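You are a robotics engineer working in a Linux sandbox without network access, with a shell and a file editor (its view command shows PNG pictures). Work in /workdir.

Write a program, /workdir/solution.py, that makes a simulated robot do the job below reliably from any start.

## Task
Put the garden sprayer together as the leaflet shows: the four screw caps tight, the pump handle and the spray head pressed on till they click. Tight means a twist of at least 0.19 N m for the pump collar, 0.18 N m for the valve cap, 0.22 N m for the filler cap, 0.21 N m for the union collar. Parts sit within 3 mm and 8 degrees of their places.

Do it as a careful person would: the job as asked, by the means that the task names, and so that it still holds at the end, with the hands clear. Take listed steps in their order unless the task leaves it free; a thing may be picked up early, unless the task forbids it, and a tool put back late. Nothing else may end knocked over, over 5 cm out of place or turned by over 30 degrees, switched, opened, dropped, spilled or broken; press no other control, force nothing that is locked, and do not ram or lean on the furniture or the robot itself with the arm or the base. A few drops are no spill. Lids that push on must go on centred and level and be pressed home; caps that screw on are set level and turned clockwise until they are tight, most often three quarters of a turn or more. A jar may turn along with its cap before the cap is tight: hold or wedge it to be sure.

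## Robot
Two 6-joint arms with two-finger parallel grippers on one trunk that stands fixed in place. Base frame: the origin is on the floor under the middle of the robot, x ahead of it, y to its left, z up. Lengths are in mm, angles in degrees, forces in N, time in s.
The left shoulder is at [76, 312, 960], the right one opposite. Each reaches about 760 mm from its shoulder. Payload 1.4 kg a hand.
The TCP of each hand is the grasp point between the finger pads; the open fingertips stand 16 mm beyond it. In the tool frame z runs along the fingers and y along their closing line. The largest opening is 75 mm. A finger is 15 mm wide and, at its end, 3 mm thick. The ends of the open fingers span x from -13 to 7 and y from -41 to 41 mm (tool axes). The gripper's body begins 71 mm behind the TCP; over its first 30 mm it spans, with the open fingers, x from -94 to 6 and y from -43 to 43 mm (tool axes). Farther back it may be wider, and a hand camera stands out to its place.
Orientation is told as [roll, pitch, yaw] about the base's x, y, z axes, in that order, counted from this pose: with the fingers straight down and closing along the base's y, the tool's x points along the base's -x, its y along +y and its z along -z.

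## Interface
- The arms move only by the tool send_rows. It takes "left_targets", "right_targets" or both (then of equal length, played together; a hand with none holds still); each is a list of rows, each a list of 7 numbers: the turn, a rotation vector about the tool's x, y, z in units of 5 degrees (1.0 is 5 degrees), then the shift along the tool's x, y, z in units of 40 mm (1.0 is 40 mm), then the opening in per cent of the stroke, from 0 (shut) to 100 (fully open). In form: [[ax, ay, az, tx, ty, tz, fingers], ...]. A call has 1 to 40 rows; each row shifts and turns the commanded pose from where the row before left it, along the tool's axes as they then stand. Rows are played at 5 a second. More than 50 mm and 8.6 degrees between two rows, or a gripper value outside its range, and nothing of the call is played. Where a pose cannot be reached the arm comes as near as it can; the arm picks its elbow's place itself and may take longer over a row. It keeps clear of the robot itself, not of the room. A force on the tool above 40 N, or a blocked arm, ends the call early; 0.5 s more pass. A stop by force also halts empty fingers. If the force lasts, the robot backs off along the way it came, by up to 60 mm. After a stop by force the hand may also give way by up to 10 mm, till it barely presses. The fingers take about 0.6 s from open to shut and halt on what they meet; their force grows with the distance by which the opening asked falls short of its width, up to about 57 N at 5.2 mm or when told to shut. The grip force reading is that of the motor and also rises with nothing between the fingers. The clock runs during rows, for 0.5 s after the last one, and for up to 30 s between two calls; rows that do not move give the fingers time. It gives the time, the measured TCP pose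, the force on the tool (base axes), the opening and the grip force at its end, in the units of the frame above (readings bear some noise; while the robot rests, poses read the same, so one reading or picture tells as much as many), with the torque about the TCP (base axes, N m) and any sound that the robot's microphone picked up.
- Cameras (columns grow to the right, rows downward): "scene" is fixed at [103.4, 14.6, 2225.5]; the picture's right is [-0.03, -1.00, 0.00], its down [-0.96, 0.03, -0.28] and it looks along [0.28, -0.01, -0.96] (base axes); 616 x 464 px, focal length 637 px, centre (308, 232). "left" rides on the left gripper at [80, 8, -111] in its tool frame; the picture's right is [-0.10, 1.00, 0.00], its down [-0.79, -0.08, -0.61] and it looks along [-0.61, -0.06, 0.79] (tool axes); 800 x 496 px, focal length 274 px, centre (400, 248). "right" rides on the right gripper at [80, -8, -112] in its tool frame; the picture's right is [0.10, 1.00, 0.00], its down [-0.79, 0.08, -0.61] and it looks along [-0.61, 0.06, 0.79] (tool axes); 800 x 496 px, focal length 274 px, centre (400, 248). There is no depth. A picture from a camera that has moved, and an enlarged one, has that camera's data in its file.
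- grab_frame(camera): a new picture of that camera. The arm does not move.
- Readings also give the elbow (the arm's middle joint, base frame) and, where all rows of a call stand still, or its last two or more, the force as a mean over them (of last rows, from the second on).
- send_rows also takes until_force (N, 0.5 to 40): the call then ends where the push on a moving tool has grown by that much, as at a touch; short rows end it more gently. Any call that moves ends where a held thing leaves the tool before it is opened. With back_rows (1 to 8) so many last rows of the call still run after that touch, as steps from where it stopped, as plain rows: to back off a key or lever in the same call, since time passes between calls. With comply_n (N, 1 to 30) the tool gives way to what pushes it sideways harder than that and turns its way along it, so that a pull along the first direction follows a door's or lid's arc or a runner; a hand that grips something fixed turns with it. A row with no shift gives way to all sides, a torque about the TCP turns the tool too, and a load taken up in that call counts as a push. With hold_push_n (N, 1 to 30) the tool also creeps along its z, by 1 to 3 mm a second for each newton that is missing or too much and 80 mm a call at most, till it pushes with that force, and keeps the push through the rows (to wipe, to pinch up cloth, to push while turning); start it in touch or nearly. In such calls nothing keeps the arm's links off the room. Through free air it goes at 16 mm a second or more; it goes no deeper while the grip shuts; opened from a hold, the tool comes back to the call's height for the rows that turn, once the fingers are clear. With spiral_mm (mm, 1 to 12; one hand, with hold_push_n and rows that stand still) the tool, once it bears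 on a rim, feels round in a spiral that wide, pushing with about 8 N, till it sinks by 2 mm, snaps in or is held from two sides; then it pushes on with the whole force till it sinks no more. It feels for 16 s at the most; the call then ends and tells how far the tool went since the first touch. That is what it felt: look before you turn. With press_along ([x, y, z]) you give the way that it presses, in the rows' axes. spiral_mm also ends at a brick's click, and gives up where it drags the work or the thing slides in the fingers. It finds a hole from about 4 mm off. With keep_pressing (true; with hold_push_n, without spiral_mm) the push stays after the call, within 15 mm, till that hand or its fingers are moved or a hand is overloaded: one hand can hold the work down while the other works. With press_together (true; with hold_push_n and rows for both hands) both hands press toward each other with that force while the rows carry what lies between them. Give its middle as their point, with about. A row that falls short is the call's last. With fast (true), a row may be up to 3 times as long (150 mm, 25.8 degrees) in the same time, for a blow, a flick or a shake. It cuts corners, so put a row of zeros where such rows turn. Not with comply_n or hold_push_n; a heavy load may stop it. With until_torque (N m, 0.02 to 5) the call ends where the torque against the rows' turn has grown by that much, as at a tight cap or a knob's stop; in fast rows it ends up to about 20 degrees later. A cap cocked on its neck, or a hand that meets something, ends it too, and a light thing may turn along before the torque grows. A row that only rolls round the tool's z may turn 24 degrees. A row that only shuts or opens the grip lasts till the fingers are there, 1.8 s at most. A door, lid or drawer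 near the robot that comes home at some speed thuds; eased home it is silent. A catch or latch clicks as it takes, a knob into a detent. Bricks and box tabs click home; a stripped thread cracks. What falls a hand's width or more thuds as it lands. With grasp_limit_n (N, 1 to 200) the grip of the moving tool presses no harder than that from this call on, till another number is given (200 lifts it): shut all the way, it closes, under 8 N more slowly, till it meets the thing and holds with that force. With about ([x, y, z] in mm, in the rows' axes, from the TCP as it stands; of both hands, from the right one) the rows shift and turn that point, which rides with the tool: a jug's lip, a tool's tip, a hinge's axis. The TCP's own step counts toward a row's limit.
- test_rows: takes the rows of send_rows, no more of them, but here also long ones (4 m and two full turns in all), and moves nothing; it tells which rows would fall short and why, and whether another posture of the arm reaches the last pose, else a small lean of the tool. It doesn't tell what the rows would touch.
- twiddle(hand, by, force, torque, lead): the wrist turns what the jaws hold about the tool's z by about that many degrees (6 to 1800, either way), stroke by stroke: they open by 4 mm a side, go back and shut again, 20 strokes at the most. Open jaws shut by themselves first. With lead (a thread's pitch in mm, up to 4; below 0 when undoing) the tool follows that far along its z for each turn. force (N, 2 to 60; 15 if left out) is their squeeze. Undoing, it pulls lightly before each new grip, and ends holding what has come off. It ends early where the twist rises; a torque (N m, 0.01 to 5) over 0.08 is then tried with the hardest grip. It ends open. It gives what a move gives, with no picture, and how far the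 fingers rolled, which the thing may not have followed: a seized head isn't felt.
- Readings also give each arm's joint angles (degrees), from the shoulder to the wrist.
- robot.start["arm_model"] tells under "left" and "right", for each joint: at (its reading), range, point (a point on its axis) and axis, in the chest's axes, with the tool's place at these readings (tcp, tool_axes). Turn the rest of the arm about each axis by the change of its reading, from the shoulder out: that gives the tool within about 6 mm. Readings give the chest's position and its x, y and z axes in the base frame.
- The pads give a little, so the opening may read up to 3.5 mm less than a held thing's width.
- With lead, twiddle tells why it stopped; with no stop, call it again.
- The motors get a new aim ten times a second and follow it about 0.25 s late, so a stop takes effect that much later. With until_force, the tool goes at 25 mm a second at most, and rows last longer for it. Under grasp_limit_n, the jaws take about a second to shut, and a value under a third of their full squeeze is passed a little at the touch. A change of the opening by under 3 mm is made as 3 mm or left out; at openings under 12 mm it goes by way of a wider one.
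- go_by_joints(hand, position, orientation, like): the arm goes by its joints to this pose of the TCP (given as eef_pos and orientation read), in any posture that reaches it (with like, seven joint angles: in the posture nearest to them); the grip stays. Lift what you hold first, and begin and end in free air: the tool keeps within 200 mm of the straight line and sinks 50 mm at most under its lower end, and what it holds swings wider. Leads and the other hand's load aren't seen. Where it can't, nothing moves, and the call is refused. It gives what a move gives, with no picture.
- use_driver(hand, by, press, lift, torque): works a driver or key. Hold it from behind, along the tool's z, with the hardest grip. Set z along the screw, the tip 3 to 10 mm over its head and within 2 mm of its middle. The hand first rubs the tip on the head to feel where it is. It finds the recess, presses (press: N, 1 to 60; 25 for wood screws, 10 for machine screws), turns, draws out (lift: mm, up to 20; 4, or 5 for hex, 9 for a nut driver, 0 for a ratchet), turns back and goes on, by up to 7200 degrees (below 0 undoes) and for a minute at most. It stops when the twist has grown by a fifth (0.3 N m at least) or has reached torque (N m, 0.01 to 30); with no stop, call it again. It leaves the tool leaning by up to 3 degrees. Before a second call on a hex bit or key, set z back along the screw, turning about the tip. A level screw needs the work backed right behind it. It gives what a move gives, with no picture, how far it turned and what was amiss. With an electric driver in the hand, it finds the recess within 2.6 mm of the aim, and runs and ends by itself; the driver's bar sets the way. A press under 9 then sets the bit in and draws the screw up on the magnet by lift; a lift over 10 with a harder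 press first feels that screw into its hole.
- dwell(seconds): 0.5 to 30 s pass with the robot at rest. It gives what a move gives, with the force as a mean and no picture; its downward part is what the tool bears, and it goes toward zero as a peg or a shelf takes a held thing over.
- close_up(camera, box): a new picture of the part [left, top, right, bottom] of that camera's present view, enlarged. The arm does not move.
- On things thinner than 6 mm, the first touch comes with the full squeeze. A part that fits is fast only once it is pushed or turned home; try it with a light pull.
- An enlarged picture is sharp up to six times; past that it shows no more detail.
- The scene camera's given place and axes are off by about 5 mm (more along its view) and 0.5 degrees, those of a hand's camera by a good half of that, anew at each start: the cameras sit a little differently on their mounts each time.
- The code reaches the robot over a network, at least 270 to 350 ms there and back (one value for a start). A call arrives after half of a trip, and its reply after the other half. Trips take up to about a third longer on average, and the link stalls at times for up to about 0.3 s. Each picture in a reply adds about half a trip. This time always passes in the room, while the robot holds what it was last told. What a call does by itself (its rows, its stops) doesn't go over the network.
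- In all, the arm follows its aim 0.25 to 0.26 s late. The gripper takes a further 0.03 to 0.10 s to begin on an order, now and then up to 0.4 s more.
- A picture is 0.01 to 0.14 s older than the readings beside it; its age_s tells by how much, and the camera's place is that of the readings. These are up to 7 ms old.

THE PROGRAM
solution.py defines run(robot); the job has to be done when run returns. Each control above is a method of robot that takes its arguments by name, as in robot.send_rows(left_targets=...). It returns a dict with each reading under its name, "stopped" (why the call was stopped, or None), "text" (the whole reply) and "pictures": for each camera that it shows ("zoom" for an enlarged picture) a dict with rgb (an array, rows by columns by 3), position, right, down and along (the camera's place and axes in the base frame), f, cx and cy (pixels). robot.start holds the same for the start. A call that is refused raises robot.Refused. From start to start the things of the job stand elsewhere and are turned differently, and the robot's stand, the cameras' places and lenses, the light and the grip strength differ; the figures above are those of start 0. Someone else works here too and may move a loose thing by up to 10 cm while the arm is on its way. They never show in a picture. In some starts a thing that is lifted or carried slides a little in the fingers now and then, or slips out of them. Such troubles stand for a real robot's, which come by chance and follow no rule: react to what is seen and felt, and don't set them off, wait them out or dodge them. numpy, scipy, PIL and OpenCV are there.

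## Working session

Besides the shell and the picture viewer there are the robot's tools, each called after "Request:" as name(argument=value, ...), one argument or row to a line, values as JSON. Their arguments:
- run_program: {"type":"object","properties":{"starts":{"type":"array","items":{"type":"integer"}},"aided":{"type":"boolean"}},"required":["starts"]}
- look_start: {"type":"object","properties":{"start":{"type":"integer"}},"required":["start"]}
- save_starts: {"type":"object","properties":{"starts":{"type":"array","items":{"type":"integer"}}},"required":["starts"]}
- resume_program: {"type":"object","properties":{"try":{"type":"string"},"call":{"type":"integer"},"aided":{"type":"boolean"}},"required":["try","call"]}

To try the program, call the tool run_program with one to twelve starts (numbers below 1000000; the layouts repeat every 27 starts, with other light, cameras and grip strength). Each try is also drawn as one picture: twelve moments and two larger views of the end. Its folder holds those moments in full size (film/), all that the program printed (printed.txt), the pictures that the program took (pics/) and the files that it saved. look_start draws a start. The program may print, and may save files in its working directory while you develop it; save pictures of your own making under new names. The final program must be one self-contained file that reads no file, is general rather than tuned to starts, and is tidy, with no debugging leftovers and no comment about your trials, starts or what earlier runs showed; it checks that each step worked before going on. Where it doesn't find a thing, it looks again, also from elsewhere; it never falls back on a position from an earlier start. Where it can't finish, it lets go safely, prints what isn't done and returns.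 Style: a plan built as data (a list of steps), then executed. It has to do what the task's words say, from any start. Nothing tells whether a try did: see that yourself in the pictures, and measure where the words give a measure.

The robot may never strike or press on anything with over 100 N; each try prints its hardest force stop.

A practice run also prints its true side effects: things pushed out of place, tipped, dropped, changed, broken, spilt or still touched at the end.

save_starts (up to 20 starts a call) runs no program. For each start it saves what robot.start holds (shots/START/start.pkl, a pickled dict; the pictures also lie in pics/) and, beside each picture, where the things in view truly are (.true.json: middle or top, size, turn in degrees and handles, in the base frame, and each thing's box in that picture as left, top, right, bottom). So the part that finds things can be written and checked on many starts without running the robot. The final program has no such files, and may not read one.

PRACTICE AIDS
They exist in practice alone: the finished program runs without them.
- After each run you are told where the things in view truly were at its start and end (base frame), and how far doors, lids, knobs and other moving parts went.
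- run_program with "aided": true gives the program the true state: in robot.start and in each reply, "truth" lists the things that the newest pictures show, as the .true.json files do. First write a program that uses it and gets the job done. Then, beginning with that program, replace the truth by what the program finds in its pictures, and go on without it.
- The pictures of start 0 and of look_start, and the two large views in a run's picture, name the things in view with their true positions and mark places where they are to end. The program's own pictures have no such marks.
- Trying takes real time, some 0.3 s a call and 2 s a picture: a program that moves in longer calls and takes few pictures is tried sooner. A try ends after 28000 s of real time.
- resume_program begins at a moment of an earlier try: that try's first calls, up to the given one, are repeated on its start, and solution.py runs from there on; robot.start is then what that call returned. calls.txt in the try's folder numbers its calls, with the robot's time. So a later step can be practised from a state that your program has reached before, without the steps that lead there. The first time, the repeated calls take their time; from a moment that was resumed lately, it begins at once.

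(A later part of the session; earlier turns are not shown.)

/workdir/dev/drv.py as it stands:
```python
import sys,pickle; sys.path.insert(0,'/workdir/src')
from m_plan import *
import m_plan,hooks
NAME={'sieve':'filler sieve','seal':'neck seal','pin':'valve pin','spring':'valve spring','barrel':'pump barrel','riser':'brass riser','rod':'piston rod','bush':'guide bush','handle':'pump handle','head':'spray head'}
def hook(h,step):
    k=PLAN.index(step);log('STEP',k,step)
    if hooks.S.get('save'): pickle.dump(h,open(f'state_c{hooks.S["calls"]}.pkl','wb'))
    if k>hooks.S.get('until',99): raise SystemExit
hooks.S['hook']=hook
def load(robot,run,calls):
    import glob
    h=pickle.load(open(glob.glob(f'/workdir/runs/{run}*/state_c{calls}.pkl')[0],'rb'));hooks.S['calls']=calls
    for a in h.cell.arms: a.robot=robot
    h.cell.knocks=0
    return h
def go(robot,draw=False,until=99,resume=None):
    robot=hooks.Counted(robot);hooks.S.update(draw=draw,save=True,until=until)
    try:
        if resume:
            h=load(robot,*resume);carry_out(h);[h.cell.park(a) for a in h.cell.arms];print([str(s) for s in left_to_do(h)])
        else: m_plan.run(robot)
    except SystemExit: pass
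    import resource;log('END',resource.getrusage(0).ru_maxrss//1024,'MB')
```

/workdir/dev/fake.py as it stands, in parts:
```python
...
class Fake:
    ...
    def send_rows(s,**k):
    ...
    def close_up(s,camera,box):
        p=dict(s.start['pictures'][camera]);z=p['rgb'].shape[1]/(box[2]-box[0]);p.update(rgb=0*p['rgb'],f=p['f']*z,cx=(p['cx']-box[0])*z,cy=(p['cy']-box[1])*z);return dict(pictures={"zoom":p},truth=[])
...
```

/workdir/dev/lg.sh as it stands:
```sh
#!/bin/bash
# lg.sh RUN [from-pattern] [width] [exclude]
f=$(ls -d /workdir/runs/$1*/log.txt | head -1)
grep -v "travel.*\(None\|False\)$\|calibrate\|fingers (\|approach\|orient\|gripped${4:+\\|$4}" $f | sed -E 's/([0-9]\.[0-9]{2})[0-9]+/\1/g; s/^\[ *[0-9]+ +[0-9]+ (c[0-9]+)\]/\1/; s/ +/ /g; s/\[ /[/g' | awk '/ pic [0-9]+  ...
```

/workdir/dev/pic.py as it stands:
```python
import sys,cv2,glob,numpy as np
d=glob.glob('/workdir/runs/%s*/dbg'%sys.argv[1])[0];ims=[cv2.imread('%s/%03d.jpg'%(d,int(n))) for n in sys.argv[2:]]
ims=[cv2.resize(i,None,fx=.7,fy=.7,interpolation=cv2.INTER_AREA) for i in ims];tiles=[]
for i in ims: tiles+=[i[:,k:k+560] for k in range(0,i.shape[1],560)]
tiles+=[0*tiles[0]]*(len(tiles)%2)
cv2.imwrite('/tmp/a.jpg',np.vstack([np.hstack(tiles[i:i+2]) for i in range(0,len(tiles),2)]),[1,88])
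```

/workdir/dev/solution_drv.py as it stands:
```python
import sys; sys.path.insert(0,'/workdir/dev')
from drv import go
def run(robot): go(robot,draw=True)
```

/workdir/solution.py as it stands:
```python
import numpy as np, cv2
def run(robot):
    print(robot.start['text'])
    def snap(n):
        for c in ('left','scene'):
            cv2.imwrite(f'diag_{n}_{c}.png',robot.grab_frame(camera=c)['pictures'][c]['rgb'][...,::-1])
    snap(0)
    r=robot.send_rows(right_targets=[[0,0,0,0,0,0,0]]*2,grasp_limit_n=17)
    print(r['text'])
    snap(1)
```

```bash
cd /workdir; cp dev/solution_drv.py solution.py; python - <<'E'
import cv2,numpy as np
d='runs/035_start140/'
a=cv2.imread(d+'diag_0_left.png');b=cv2.imread(d+'diag_1_left.png')
f=lambda i:cv2.resize((255*(i[20:268,200:600]/255.)**.7).astype('u1'),None,fx=2,fy=2,interpolation=cv2.INTER_CUBIC)
c=cv2.imread('runs/034_start140/dbg/198.jpg')
cv2.imwrite('/tmp/a.jpg',np.vstack([np.hstack([f(a),f(b)]),c]))
E
cat src/j_grasp.py
```

```text
from i_find import *
from functools import cached_property, lru_cache

# --------------------------------------------------------------------------------------
# Choosing grasps
# --------------------------------------------------------------------------------------

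# The cylinders by which a part may be held: radius, lower and upper end.
GRIPS = {
    "sieve": [(17.1, 34.3, 43), (13.1, 2, 34)], "seal": [(20.3, 0, 12)], "pin": [(3, 6, 47)],
    "dip tube": [(11, 86.8, 99), (5, 20, 84)], "spring": [(6.2, 0, 19.7)],
    "barrel": [(22.9, 84.2, 92.8), (16.2, 2.2, 84)], "riser": [(5.5, 14, 61)], "rod": [(4.9, 95, 139), (4.9, 12, 95)],
    "bush": [(18.9, 8.3, 17)], "filler cap": [(21.95, 0, 22.7)], "valve cap": [(15.9, 0, 25)],
    "union collar": [(16.45, 0, 31.4)], "pump collar": [(28.85, 0, 41.8)], "handle": [(21.95, 19.1, 26.1)],
    "head": [(13, 0, 39)],
}
NOZZLE_GRIP = (6.05, 15, 50)
TILTS = (-90, -75, -60, -45, -30, -15, 0, 10, 20, 28, 35, 42, 50, 60, 70, 80, 90)
YAWS = np.arange(0, 360, 10.0)


def spun(degrees):
    """Turns about z, as an array of poses."""
    poses = np.tile(np.eye(4), (np.size(degrees), 1, 1))
    poses[:, :3, :3] = rot(np.outer(np.radians(degrees), UP))
    return poses


def pose_shifts(shifts):
    """What must be added to poses to shift them."""
    added = np.zeros(np.shape(shifts)[:-1] + (4, 4))
    added[..., :3, 3] = shifts
    return added


def placed_balls(balls, tools):
    """The centres of balls that ride on each of the tools."""
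    return balls[:, :3] @ np.swapaxes(tools[:, :3, :3], 1, 2) + tools[:, None, :3, 3]


class Grasp:
    """Poses of the tool on a part that differ only by their turn round the cylinder that is held."""

    def __init__(self, part, zone, cylinder, tilt, height, depth):
        radius, low, high = cylinder
        axes = tool_axes(0, tilt)
        self.part, self.zone, self.first = part, zone, pose(UP * height - depth * axes[:, 2], axes)
        self.width, self.point = 2 * radius, apply(zone, UP * height)
        self.lean = angle_between(self.zone[:3, :3] @ axes[:, 2], -UP) if zone[2, 2] > 0.9 else 180.0
        line = np.arange(low, high, 0.5) - height
        x, z = line * axes[2, 0], depth + line * axes[2, 2]
        pad = (z < 15) & (z > -12) & (x < 7) & (x > np.minimum(z - 21, -6))
        self.touch = 0.5 * pad.sum()
        self.cost = 6 / max(min(self.touch, 16), 0.1) + abs(tilt - 28) / 100 + (depth - 8) / 20
        self.label = (zone[2, 2].round(), radius, tilt, round(height, 1), depth, self.touch)  #D

    @cached_property
    def tools(self):
        return self.zone @ spun(YAWS) @ self.first

    @cached_property
    def fits(self):
        """For each turn, whether the shut hand meets nothing else of the part."""
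        balls = hand_balls(self.width)
        centres = placed_balls(balls, self.tools[:1] if self.part.round else self.tools)
        rooms = self.part.distance(apply(self.part.pose, centres.reshape(-1, 3)), np.tile(balls[:, 3], len(centres)))
        return np.resize((rooms.reshape(len(centres), -1) - balls[:, 3]).min(1) > -0.5, len(YAWS))


@lru_cache(maxsize=None)
def grasps_of(part):
    zones = [(np.eye(4), cylinder) for cylinder in GRIPS[part.name]] + [(NOZZLE_PLACE, NOZZLE_GRIP)] * (not part.round)
    if not part.reversible:
        zones += [(zone @ pose(UP * (low + high), np.diag([1.0, -1, -1])), (radius, low, high))
                  for zone, (radius, low, high) in zones]
    grasps = []
    for zone, (radius, low, high) in zones:
        heights = high + np.array([5, 3.5, 2, 0, -2, -4, -7, -11, -16, -24, -32])
        grasps += [Grasp(part, zone, (radius, low, high), tilt, height, depth) for tilt in TILTS
                   for height in heights[heights > low + 2]
                   for depth in ((8, 11, 13.5, 16) if abs(tilt) >= 45 and radius < 14 else (8,))]
    return sorted((grasp for grasp in grasps if grasp.touch >= 4.5), key=lambda grasp: grasp.cost)


# How an arm takes a part or leaves it: the way back leads to free air, and the hand has room to
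# turn clockwise by the sweep.
Stop = namedtuple("Stop", "cost arm site tool opening back sweep")


def cheapest(stops):
    return min(filter(None, stops), key=lambda stop: stop.cost, default=None)


class Site:
    """A pose in which a part rests, and from which it can be lifted straight up by the rise."""

    def __init__(self, cell, part, place, rise, cost=0.0):
        self.cell, self.part, self.place, self.rise, self.cost, self.known = cell, part, place, rise, cost, {}

    def stops(self, arm, grasp):
        """The Stop, or None, for each turn of a grasp."""
        if (arm, grasp) not in self.known:
            before, self.part.pose = self.part.pose, self.place
            self.known[arm, grasp] = self.find_stops(arm, grasp)
            self.part.pose = before
        return self.known[arm, grasp]

    def room(self, arm, tools, shift, opening, without=()):
        postures, slack = arm.postures(tools + pose_shifts(shift))
        return np.where(slack > 3, self.cell.clearance(arm, postures, opening, None, without, True, 14.0), -1)

    def dimness(self, arm, tools, point):
        """How far other things come into the hand camera's line of sight to a point, from 0 to 1."""
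        eyes = (tools @ arm.mount)[:, None, :3, 3]
        line = (eyes + np.linspace(0.2, 0.8, 8)[:, None] * (point - eyes)).reshape(-1, 3)
        rooms = np.min([thing.distance(line, 10.0) for thing in self.cell.things(self.part)], axis=0)
        return np.clip(1 - rooms.reshape(len(tools), -1).min(1) / 10, 0, 1)

    def find_stops(self, arm, grasp):
        tools, stops, balls = self.place @ grasp.tools, [None] * len(YAWS), hand_balls(grasp.width)
        centres = placed_balls(balls, tools)
        floor = np.where((centres[..., 0] > BOARD_X[0]) & (np.abs(centres[..., 1]) < BOARD_Y[1]), BOARD, TABLE)
        left = (tools[:, 2, 2] < 0.3) & ((centres[..., 2] - balls[:, 3] - floor).min(1) > 1)
        if not left.any():
            return stops
        postures, slack = arm.postures(tools)
        slack = np.minimum(slack, arm.postures(shifted(tools, UP * self.rise))[1])
        left &= slack > 7
        rooms, own = np.zeros(len(tools)), [self.part]
        if left.any():
            rooms[left] = self.room(arm, tools[left], np.zeros(3), grasp.width, own)
        if not (rooms > 1).any():
            return stops
        rooms, dimness = rooms * grasp.fits, self.dimness(arm, tools, apply(self.place, grasp.point))
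        for play in (6.0, 3.5):
            opening, near = min(grasp.width + 2 * play, STROKE), rooms * [stop is None for stop in stops]
            for share, without in ((0, ()), (0.4, own), (1, own)):
                left = near > 1
                if left.any():
                    near[left] = np.minimum(near[left], self.room(arm, tools[left], UP * self.rise * share, opening, without))
            for lift in (0.6, 0.0, 10.0):
                backs, least = 45 * unit(lift * UP - tools[:, :3, 2]), near * [stop is None for stop in stops]
                for share in (0.12, 0.3, 0.5, 0.75, 1):
                    left, far = least > 1, np.zeros(len(tools))
                    if left.any():
                        far[left] = self.room(arm, tools[left], backs[left] * share, opening)
                    least = np.minimum(least, far)
                for i in np.nonzero((least > 1) & (far > 3))[0]:
                    cost = (0.8 / min(least[i], 4) + 3 / min(slack[i], 25) + 1 / min(far[i], 12) + 0.6 / play
                            + max(75 - postures[i, 2], 0) / 70 + abs(postures[i, 4]) / 300 + abs(postures[i, 5]) / 600)
                    stops[i] = Stop(cost + 0.6 * dimness[i] + self.cost, arm, self, tools[i], opening, backs[i], 0.0)
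        return stops


def strokes(stops):
    """Stops from which the hand can go on clockwise through the stops of the next turns."""
    for first, stop in enumerate(stops):
        run = []
        while len(run) < 13 and stops[first - len(run)]:
            run.append(stops[first - len(run)])
            if len(run) > 3:
                cost = np.mean([s.cost for s in run]) / 2 + max(s.cost for s in run) / 2 + 4 / (len(run) - 1)
                yield stop._replace(cost=cost, opening=min(s.opening for s in run), sweep=YAWS[len(run) - 1])


class Planner:
    """Its plans are a grasp and a stop at each of some sites."""

    LEAST_COST = 0.55

    def __init__(self, cell, ground):
        self.cell, self.ground = cell, ground

    def best(self, part, routes, most_lean=180.0, stroking=False):
        """The best plan that leads through the sites of one of the routes, or None.

        The most lean is that of the tool from the part's axis.
        """
        best = np.inf, None
        for grasp in grasps_of(part):
            for arm, sites in ((arm, sites) for sites in routes for arm in self.cell.arms):
                if (grasp.cost + sum(self.LEAST_COST + site.cost for site in sites) > best[0]
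                        or grasp.lean > most_lean or not all(any(s.stops(arm, grasp)) for s in sites)):
                    continue
                stops = [site.stops(arm, grasp) for site in sites]
                stops = [strokes(stops[0])] if stroking else stops
                for choice in [list(map(cheapest, stops))] if part.round else zip(*stops):
                    cost = grasp.cost + sum(stop.cost for stop in choice) if all(choice) else np.inf
                    if cost < best[0]:
                        best = cost, (grasp, *choice)
        return best[1]

    def starts(self, part):
        """The sites that stand for a loose part's pose."""
        for rise in (28, 45, 60, 80, 105):
            skin = apply(part.pose, part.skin) + UP * (rise - 10)
            if all(thing.distance(skin, 3.0).min() > 2 for thing in self.cell.things(part)):
                break
        places = [part.pose] + [part.reversed(part.pose)] * part.reversible
        return [Site(self.cell, part, place, rise) for place in places]

    def rests(self, part, turns=None, lift=0.0):
        """Sites at which a part can be laid down, upright or on its side, at the board's most open spots."""
        points = self.ground.points[::7]
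        x, y, z = points.T
        points = points[(z == BOARD) & (x > BOARD_X[0] + 50) & (x < -40) & (np.abs(y) < BOARD_Y[1] - 50)]
        rooms = np.min([thing.distance(points + 9 * UP, 90.0) for thing in self.cell.things(part)
                        if thing.name not in ("board", "table")], axis=0)
        spots = [points[np.argmax(rooms * (side * points[:, 1] > 60))] for side in (1, -1)]
        sites = []
        for rest in turns or [turn for turn in part.rests if -0.2 < turn[2, 2] < 0.5 or turn[2, 2] > 0.99]:
            headings = YAWS[:1] if part.round and abs(rest[2, 2]) > 0.99 else YAWS[::3]
            sites += [Site(self.cell, part, part.laid(turn[:3, :3] @ rest, spot + UP * lift), 28)
                      for spot in spots for turn in spun(headings)]
        return [site for site in sites if all(
            thing.distance(apply(site.place, part.outposts) + 4 * UP, 3.0).min() > 2 for thing in self.cell.things(part))]

    def put_down(self, arm):
        """A stop at which an arm can let go of what it holds, on the board or as near above it as may be."""
        part, grasp = arm.load, arm.grasp
        held = int(np.argmin([gap(tool, inv(arm.in_hand))[1] for tool in grasp.tools]))
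        for lift in (0, 12, 30, 60):
            for site in self.rests(part, None, lift) + self.rests(part, part.rests + [part.pose[:3, :3]], lift):
                stops = site.stops(arm, grasp)
                stop = cheapest(stops) if part.round else stops[held]
                if stop:
                    return stop
        raise Trouble(f"there is no place for the {part.name}")

    def staging(self, part, starts, goals):
        """A plan that lays a part down so that it can be taken to a goal or, failing that, otherwise."""
        stray = []
        for rest in self.rests(part):
            plan = self.best(part, [(start, rest) for start in starts])
            if plan and self.best(part, [(goal, rest) for goal in goals]):
                return plan
            stray += [plan] * bool(plan)
        return stray[self.cell.random.integers(len(stray))] if stray else None
```

View /tmp/a.jpg

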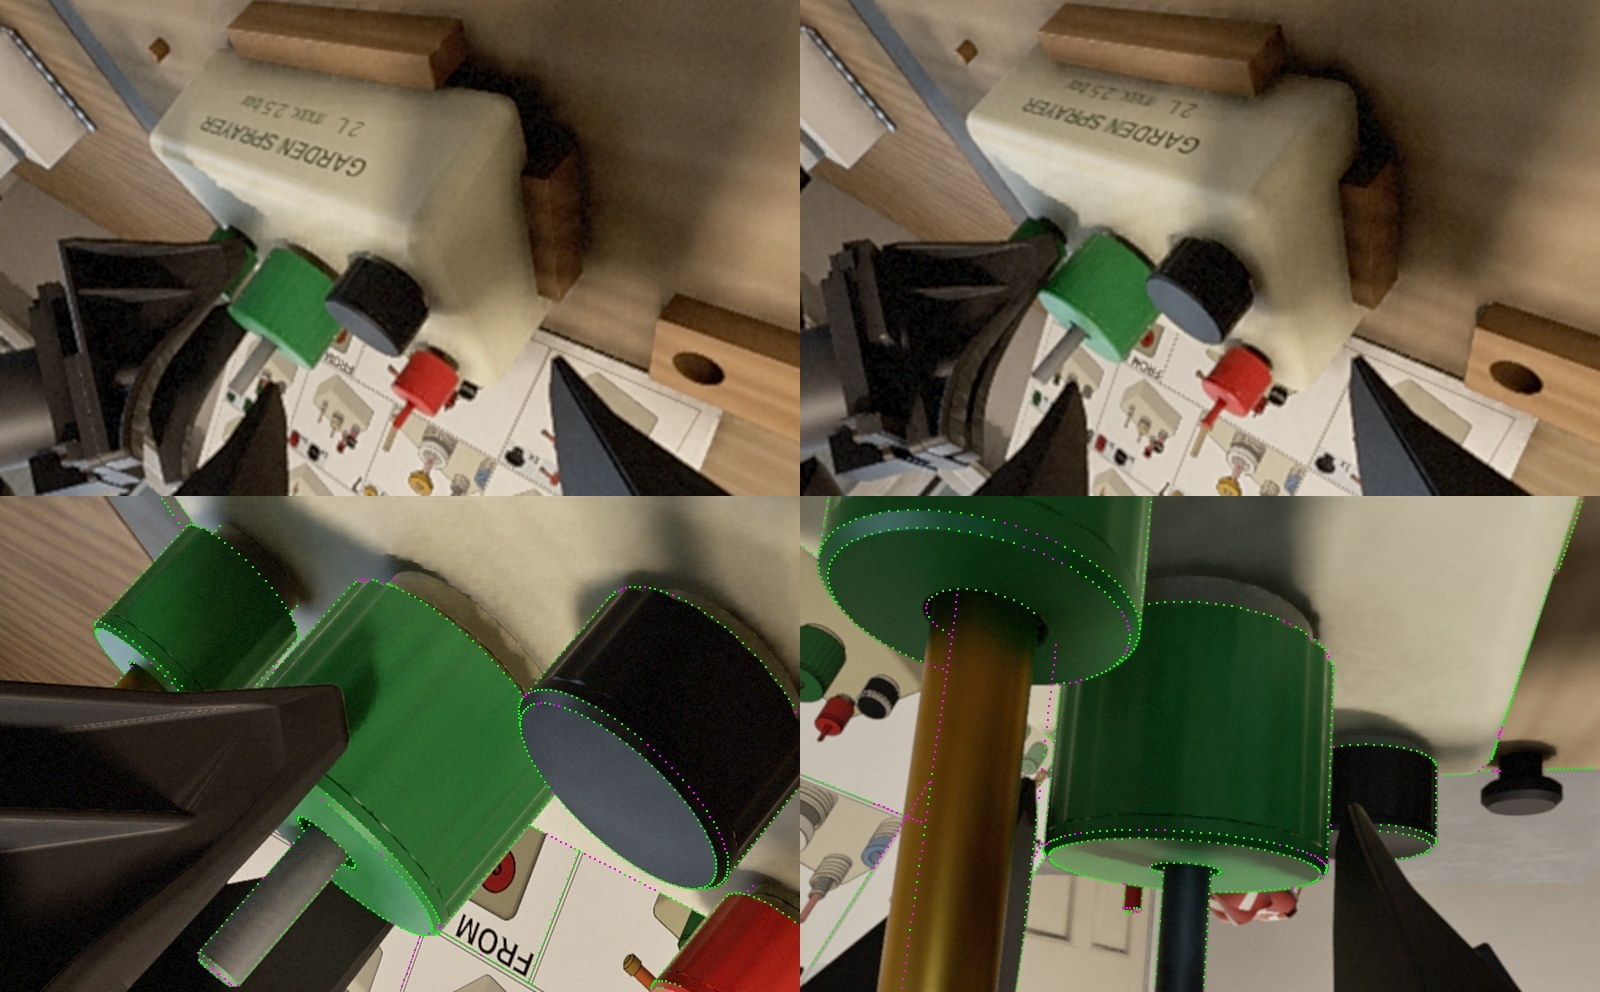

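```bash
cd /workdir; grep "STEP\|TROUBLE\|TEXT\|blocked\|AIM LOST" runs/034_start145/log.txt | cut -c1-170 | sed -n '1,40p'; dev/lg.sh 034_start145 "STEP 4" 170 "unsteady" | sed -n 1,40p
```

```text
[ 310  63 c109] STEP 0 fit the sieve
[ 357  72 c138] STEP 1 fit the seal
[ 430  82 c188] STEP 2 fit the pin
[ 479  89 c216] STEP 3 fit the dip tube
[ 540  98 c249] STEP 4 fit the spring
[ 627 111 c304] TROUBLE fit the spring : the spring isn't seen on its neck
[ 627 111 c304] STEP 4 fit the spring
[ 720 125 c363] TROUBLE fit the spring : the pin isn't in its place
[ 731 125 c370] STEP 2 fit the pin
[ 777 135 c400] TROUBLE fit the pin : the pin can't be grasped
[ 777 135 c400] STEP 2 fit the pin
[ 788 136 c408] TROUBLE fit the pin : the pin can't be grasped
[ 788 136 c408] STEP 2 fit the pin
[ 819 142 c428] TROUBLE fit the pin : the pin can't be grasped
[ 819 142 c428] STEP 2 fit the pin
[ 832 143 c436] TROUBLE fit the pin : the pin can't be grasped
[ 832 143 c436] STEP 2 fit the pin
[ 845 145 c444] TROUBLE fit the pin : the pin can't be grasped
[ 845 145 c444] STEP 2 fit the pin
[ 855 146 c451] TROUBLE fit the pin : the pin can't be grasped
[ 855 146 c451] STEP 2 fit the pin
[ 885 152 c470] TROUBLE fit the pin : the pin can't be grasped
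[ 885 152 c470] STEP 2 fit the pin
[ 897 154 c478] TROUBLE fit the pin : the pin can't be grasped
c249 STEP 4 fit the spring
c249 spring left (1.0, 6.2, 42, 24.7, 8, 4.5) 1.01 28 [8.79 9.53 138.08 28.12 -41.61 87.96]
c253 look spring (0.76, 109) [-0.72 1.38 0.79] 0.3 nudge (2.36, 0.45) #73
c256 look spring (0.75, 111) [0.78 -2.76 -0.23] 0.19 nudge (2.85, 0.47) #74
c257 at grasp [0.03 0.38 0.23 -0.03 -0.3 0.01]
c266 sight (0.71, 74) (0.92, 100) off [-2.94 2.84 900.27] guide [0.67 0.38] lean [-0.63 -2.52] F [2.7 -2. -0.3] hand [17.58 -0.28 24.24] #77
c270 sight (0.56, 89) (0.93, 93) off [4.48 -1.59 889.8 ] guide [0.53 0.01] lean [0.75 1.74] F [-0.7 -0.3 1. ] hand [16.07 -0.49 26.75] #78
c273 sight (0.52, 88) (0.93, 97) off [2.3 -0.46 890.74] guide [0.53 -0.02] lean [0.08 0.68] F [0.2 0.1 1.1] hand [14.99 -0.54 28.55] #79
c277 sight (0.54, 92) (0.91, 94) off [3.8 -0.94 889.51] guide [0.53 -0.06] lean [-0.43 1.12] F [0.2 0.1 1.1] hand [14.11 -0.49 30.25] #82
c283 sight (0.5, 92) (0.92, 95) off [-0.06 -0.02 890.96] guide [0.57 -0.19] lean [-0.64 -0.86] F [-0.3 -0.8 1.3] hand [14.22 -0.59 30.24] #83
c287 sight (0.61, 89) (0.93, 101) off [-8.05 3.43 893.83] guide [0.56 -0.17] lean [-4.78 -13.53] F [-0.3 -0.8 1.3] hand [18.42 -0.22 22.14] #86
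c290 sight (0.67, 73) (0.96, 95) off [-0.55 0.72 890.99] guide [0.78 0.14] lean [-1.88 -3.28] F [0.4 0. 1.4] hand [19.84 -0.15 19.75] #87
c293 sight (0.69, 76) None off [-0.02 0.28 882.16] guide None lean [0.47 2.42] F [-0.4 -0.2 1.9] hand [19.8 -0.08 19.99] #88
c298 measure spring (0.46, 79) [16.89 -7.41 845.86] 5.02 129.47 #89
c302 measure spring (0.39, 82) [18.95 -7.77 849.51] 7.72 129.5 #92
c304 TROUBLE fit the spring : the spring isn't seen on its neck #94
c304 STEP 4 fit the spring
c306 inspect spring [42. 76. 865.9]
c312 finding spring [55.26 70.98 855.27] 12.4 [0.74 0.13 0.39 0. ] False #96
c312 sweep [39. 135. 762.] 0.95
c315 sweep [78. -3. 785.] 0.58 #97
c318 sweep [78. 102. 762.] 0.22 #98
c321 sweep [81. -12. 785.] 0.13 #99
c324 finding spring [48.2 78.35 852.26] 131.06 [5.57 0.2 0.5 0. ] False #100
c324 inspect spring [112.05 473.19 755.87]
c330 finding spring [58.63 67.96 852.88] 13.3 [1.69 0.04 0.29 0. ] False #102
c330 inspect spring [57.83 89.28 843.07]
c346 finding spring [57.78 69.81 853.73] 162.69 [2.14 0.08 0.34 93.27] True #104
c346 spring left (1.0, 6.2, 42, 23.2, 8, 6.0) 0.95 28 [-25.33 31.4 85.75 14.19 -2.65 28.2 ]
c350 look spring (0.38, 60) [-2.91 -0.62 -0.6 ] 0.98 nudge (1.82, 0.57) #106
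c352 look spring (0.51, 49) [0.23 -1.18 -2.23] 0.17 nudge (1.51, 0.84) #107
c355 at grasp [-0.03 0.27 1.08 -0.1 0.09 0.18]
c363 sight (0.42, 94) (0.22, 95) off [-1.1 -0.06 895.07] guide [1.01 -0.78] lean [-0.07 1.29] F [-2.6 1.3 -2. ] hand [19.41 -1.57 28.68] #110
c363 TROUBLE fit the spring : the pin isn't in its place
c370 STEP 2 fit the pin #112
c372 inspect pin [42. 76. 888.2]
c378 finding pin [44.73 73.44 862.79] 1.63 [-0. -0.31 0.01 0. ] False #114
c378 sweep [12. 144. 762.] 1.02
c381 sweep [-30. 15. 837.2] 0.58 #115
c384 sweep [90. 18. 762.] 0.49 #116
```

```bash
cd /workdir; python dev/pic.py 034_start145 77 87 88 89
```

```text
(no output)
```

View /tmp/a.jpg

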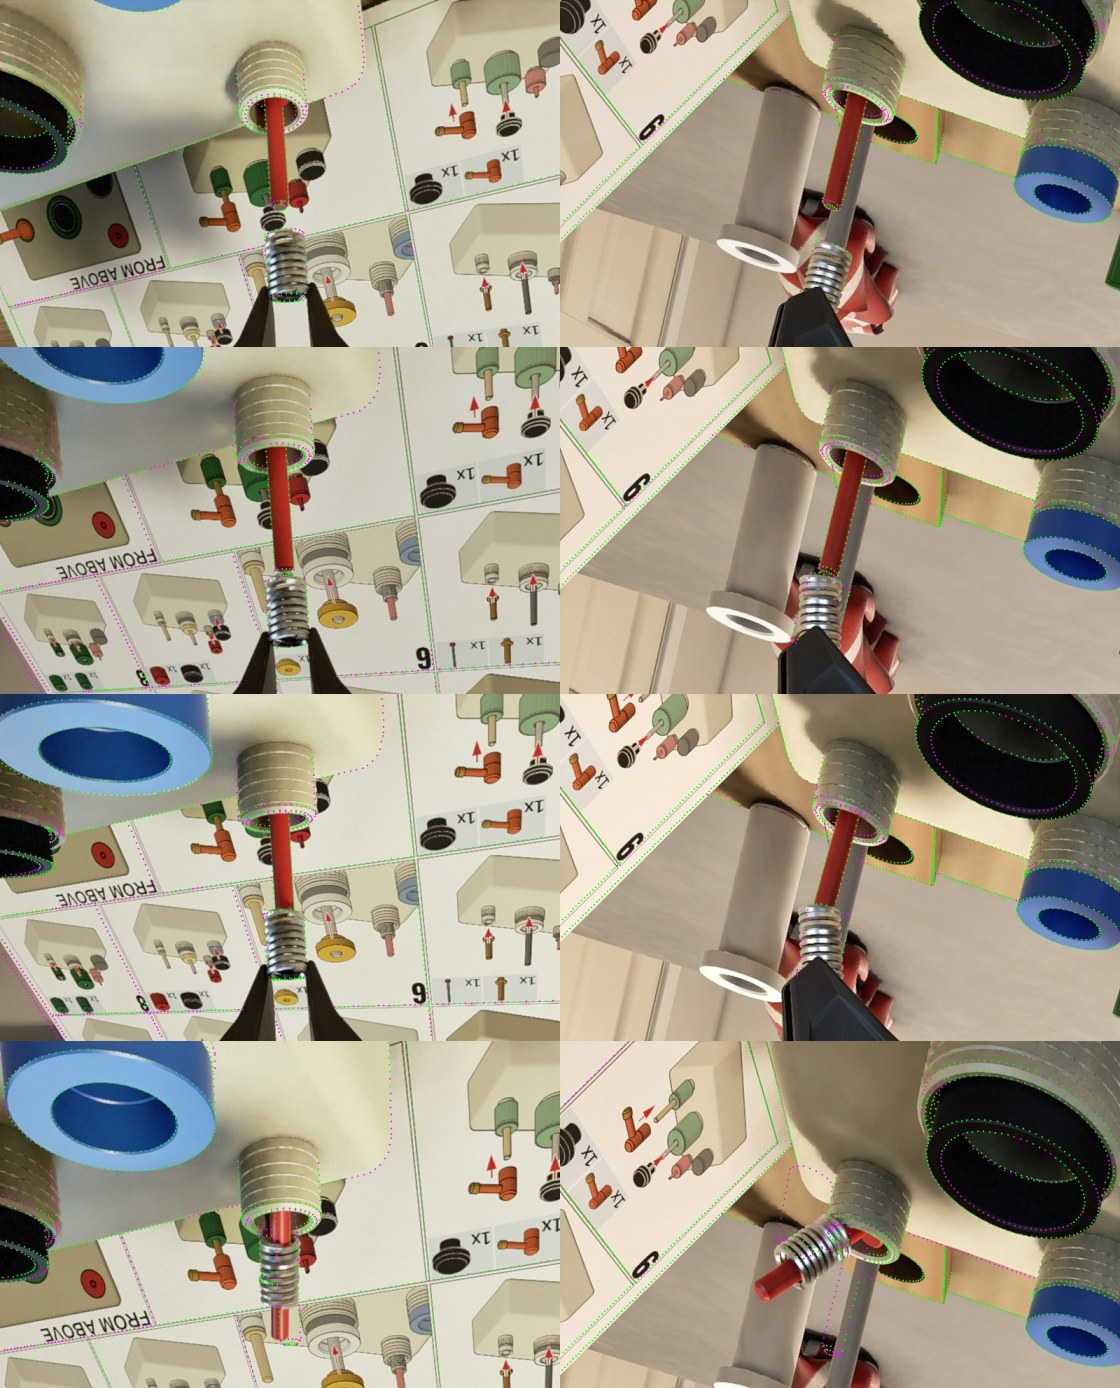

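```bash
cd /workdir; sed -n 290,299p runs/034_start145/calls.txt | tr '\n' ';'; grep "c29[0-8]\]" runs/034_start145/log.txt | cut -c1-150; cat > solution.py <<'E'
import numpy as np, cv2
def run(robot):
    print([(k,robot.start[k]) for k in ('left_eef_pos','left_orientation','left_contact_force','left_gripper_width')])
    def snap(n):
        for c,box in (('left',[300,120,540,280]),('right',[260,50,540,230])):
            cv2.imwrite(f'diag_{n}_{c}.png',robot.close_up(camera=c,box=box)['pictures']['zoom']['rgb'][...,::-1])
    snap(0)
    r=robot.send_rows(left_targets=[[0,0,0,0,0,0,32]]*2)
    print([(k,r[k]) for k in ('left_eef_pos','left_orientation','left_contact_force','left_gripper_width')])
    snap(1)
E
```

```text
290 584.0 s close_up;291 586.9 s send_rows;292 587.2 s close_up;293 587.8 s close_up;294 591.1 s send_rows;295 592.6 s send_rows;296 595.1 s send_rows;297 595.5 s close_up;298 596.1 s close_up;299 597.5 s grab_frame;[ 604 108 c290]   pic 87 
[ 604 108 c290]   sight (0.6712328767123288, 73) (0.968421052631579, 95) off [ -0.55   0.72 890.99] guide [0.78 0.14] lean [-1.88 -3.28] F [0.4 0.  1.
[ 609 108 c293]   pic 88 
[ 609 108 c293]   sight (0.6973684210526315, 76) None off [ -0.02   0.28 882.16] guide None lean [0.47 2.42] F [-0.4 -0.2  1.9] hand [19.8  -0.08 19.9
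[ 618 109 c298]   pic 89 
[ 618 109 c298]   measure spring (0.46835443037974683, 79) [ 16.89  -7.41 845.86] 5.02 129.47
```

Request:
resume_program(
  try="034_start145",
  call=294,
)

```text
start 145: the program ran to its end; ended at 595 s after 5 calls; force stops 0; side effects: none; picture: runs/036_start145/film.png
truly, at the start (base frame, mm): neck seal middle [279.0, 81.0, 766.0], turned -97.0 degrees; pump barrel middle [622.0, 331.0, 808.0], turned -157.0 degrees; piston rod middle [560.0, 212.0, 832.0], turned -90.0 degrees; guide bush middle [403.0, 162.0, 770.0], turned -100.0 degrees; valve pin middle [485.0, 150.0, 786.0], turned -140.0 degrees; valve spring middle [278.0, 249.0, 760.0], turned 68.0 degrees; filler sieve middle [469.0, -203.0, 783.0], turned -118.0 degrees; dip tube middle [560.0, -173.0, 811.0], turned -90.0 degrees; brass riser middle [444.0, -284.0, 793.0], turned 73.0 degrees; pump collar middle [383.0, 350.0, 780.0], turned -167.0 degrees; pump handle middle [360.0, 270.0, 777.0], turned -7.0 degrees; valve cap middle [345.0, 192.0, 775.0], turned -90.0 degrees; filler cap middle [357.0, -267.0, 774.0], turned 89.0 degrees; union collar middle [453.0, -123.0, 778.0], turned 131.0 degrees; spray head middle [530.0, -311.0, 769.0], turned 167.0 degrees; green tube middle [381.0, -584.0, 754.0]
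truly, at the end (base frame, mm): neck seal middle [500.0, 17.0, 858.0], turned 132.0 degrees; pump barrel middle [622.0, 331.0, 808.0], turned -157.0 degrees; piston rod middle [560.0, 212.0, 832.0], turned -90.0 degrees; guide bush middle [403.0, 162.0, 770.0], turned -100.0 degrees; valve pin middle [555.0, 88.0, 864.0], turned -135.0 degrees; valve spring middle [556.0, 87.0, 864.0], turned 138.0 degrees; filler sieve middle [471.0, 93.0, 840.0], turned -95.0 degrees; dip tube middle [500.0, -58.0, 818.0], turned -70.0 degrees; brass riser middle [444.0, -284.0, 793.0], turned 73.0 degrees; pump collar middle [383.0, 351.0, 780.0], turned -167.0 degrees; pump handle middle [360.0, 270.0, 777.0], turned -7.0 degrees; valve cap middle [345.0, 192.0, 775.0], turned -90.0 degrees; filler cap middle [357.0, -267.0, 774.0], turned 89.0 degrees; union collar middle [453.0, -123.0, 778.0], turned 131.0 degrees; spray head middle [531.0, -311.0, 769.0], turned 167.0 degrees; sprayer tank middle [500.0, 18.0, 809.0], turned -90.0 degrees
[('left_eef_pos', [548.5, 86.8, 913.4]), ('left_orientation', [-2.1, -64.4, -18.1]), ('left_contact_force', [-2.2, 0.7, 5.3]), ('left_gripper_width', 11.0)]
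[('left_eef_pos', [538.8, 90.2, 897.7]), ('left_orientation', [-1.2, -60.3, -19.0]), ('left_contact_force', [0.5, 0.2, 1.1]), ('left_gripper_width', 23.9)]
```

```bash
cd /workdir; cp dev/solution_drv.py solution.py; python - <<'E'
import cv2,numpy as np
d='runs/036_start145/'
f=lambda n:cv2.resize((255*(cv2.imread(d+n)/255.)**.75).astype('u1'),(560,347),interpolation=cv2.INTER_AREA)
cv2.imwrite('/tmp/a.jpg',np.vstack([np.hstack([f(f'diag_{i}_left.png'),f(f'diag_{i}_right.png')]) for i in (0,1)]))
E
```

```text
(no output)
```

View /tmp/a.jpg

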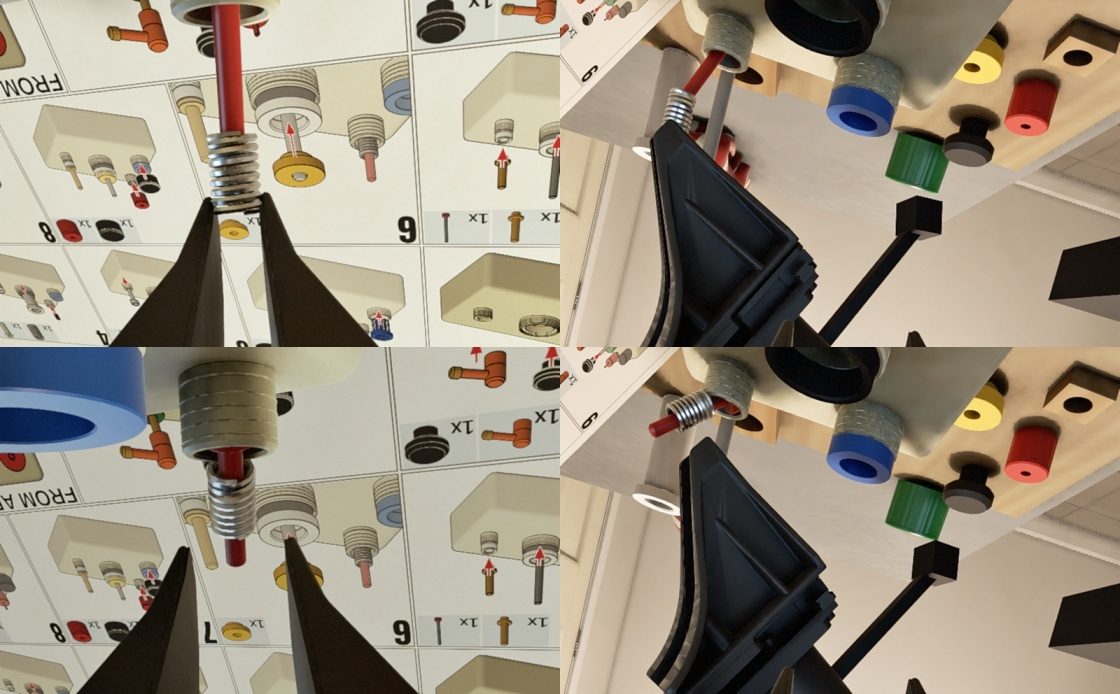

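```bash
cd /workdir; python dev/pic.py 034_start145 78 79 83; for s in 153 159; do dev/lg.sh 034_start$s "STEP 4" 150 "unsteady" | sed -n 1,12p; done
```

```text
c455 STEP 4 fit the spring
c455 spring left (1.0, 6.2, 50, 8.7, 16, 9.5) 2.23 28 [11.13 74.72 23.78 67.42 -36.28 104.62]
c461 look spring (0.78, 103) [3.37 -1.99 -1.71] 3.41 nudge (3.67, 0.42) #86
c466 look spring (0.35, 112) [1.55 -0.44 1.76] 0.28 nudge (3.60, 0.40) #87
c469 at grasp [-1.35 1. -1.83 0.34 0.26 0.3 ]
c492 sight (0.48, 50) (0.97, 84) off [-0.24 -1.07 908.92] guide [0.06 0.61] lean [3.76 -3.18] F [-4.3 1.5 -0.2] hand [7.42 -0.86 18.19] #90
c510 sight (0.40, 72) (0.92, 84) off [11.61 -5.92 907.6 ] guide [0.14 0.55] lean [3.04 -2.64] F [-4.3 1.5 -0.2] hand [-0.23 -0.77 28.58] #93
c528 sight (0.31, 74) (0.95, 84) off [14.39 -5.81 908.93] guide [0. 0.62] lean [-2.2 7.95] F [-4.3 1.5 -0.2] hand [-3.45 0.71 29.49] #96
c537 TROUBLE fit the spring : the spring isn't seen in the hand #98
c544 STEP 4 fit the spring #100
c546 inspect spring [-69. 231. 767.87]
c552 finding spring [-69.99 229.79 772.73] 1.45 [-0.07 -0.1 0.15 40.47] True #102
c204 STEP 4 fit the spring
c204 spring left (1.0, 6.2, 42, 15.7, 8, 13.5) 0.52 28 [-27.5 17.85 134.06 -11.82 -3.63 2. ]
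c208 look spring (0.88, 109) [-0.29 0.05 0.57] 0.72 nudge (1.61, 0.28) #59
c211 look spring (0.75, 88) [0.25 -0.45 -0.46] 0.17 nudge (1.52, 0.45) #60
c211 at grasp [-0.63 0.87 -0.01 0.25 -0.44 -0.24]
c219 sight (0.53, 60) (0.91, 101) off [1.82 -1.96 898.93] guide [-0.56 0.51] lean [2.09 -0.63] F [-4.9 1.1 0. ] hand [8.37 -0.85 23.28] #63
c225 sight (0.50, 63) (0.94, 104) off [-2.32 -0.04 892.15] guide [-0.53 0.49] lean [-0.66 -0.33] F [0.8 -0.7 1. ] hand [9.06 -0.48 22.52] #64
c229 sight (0.63, 63) (0.92, 99) off [-2.7 0.14 891.79] guide [-0.04 0.32] lean [-0.47 0.69] F [0.8 -0.7 1. ] hand [8.75 -0.47 23.01] #67
c233 sight (0.63, 63) (0.92, 98) off [-2.74 0.17 891.36] guide [-0.06 0.27] lean [-0.68 0.85] F [0.8 -0.7 1. ] hand [8.67 -0.44 22.89] #70
c235 TROUBLE fit the spring : the spring isn't seen in the hand #72
c242 STEP 4 fit the spring #74
c244 inspect spring [-120. 180. 767.87]
```

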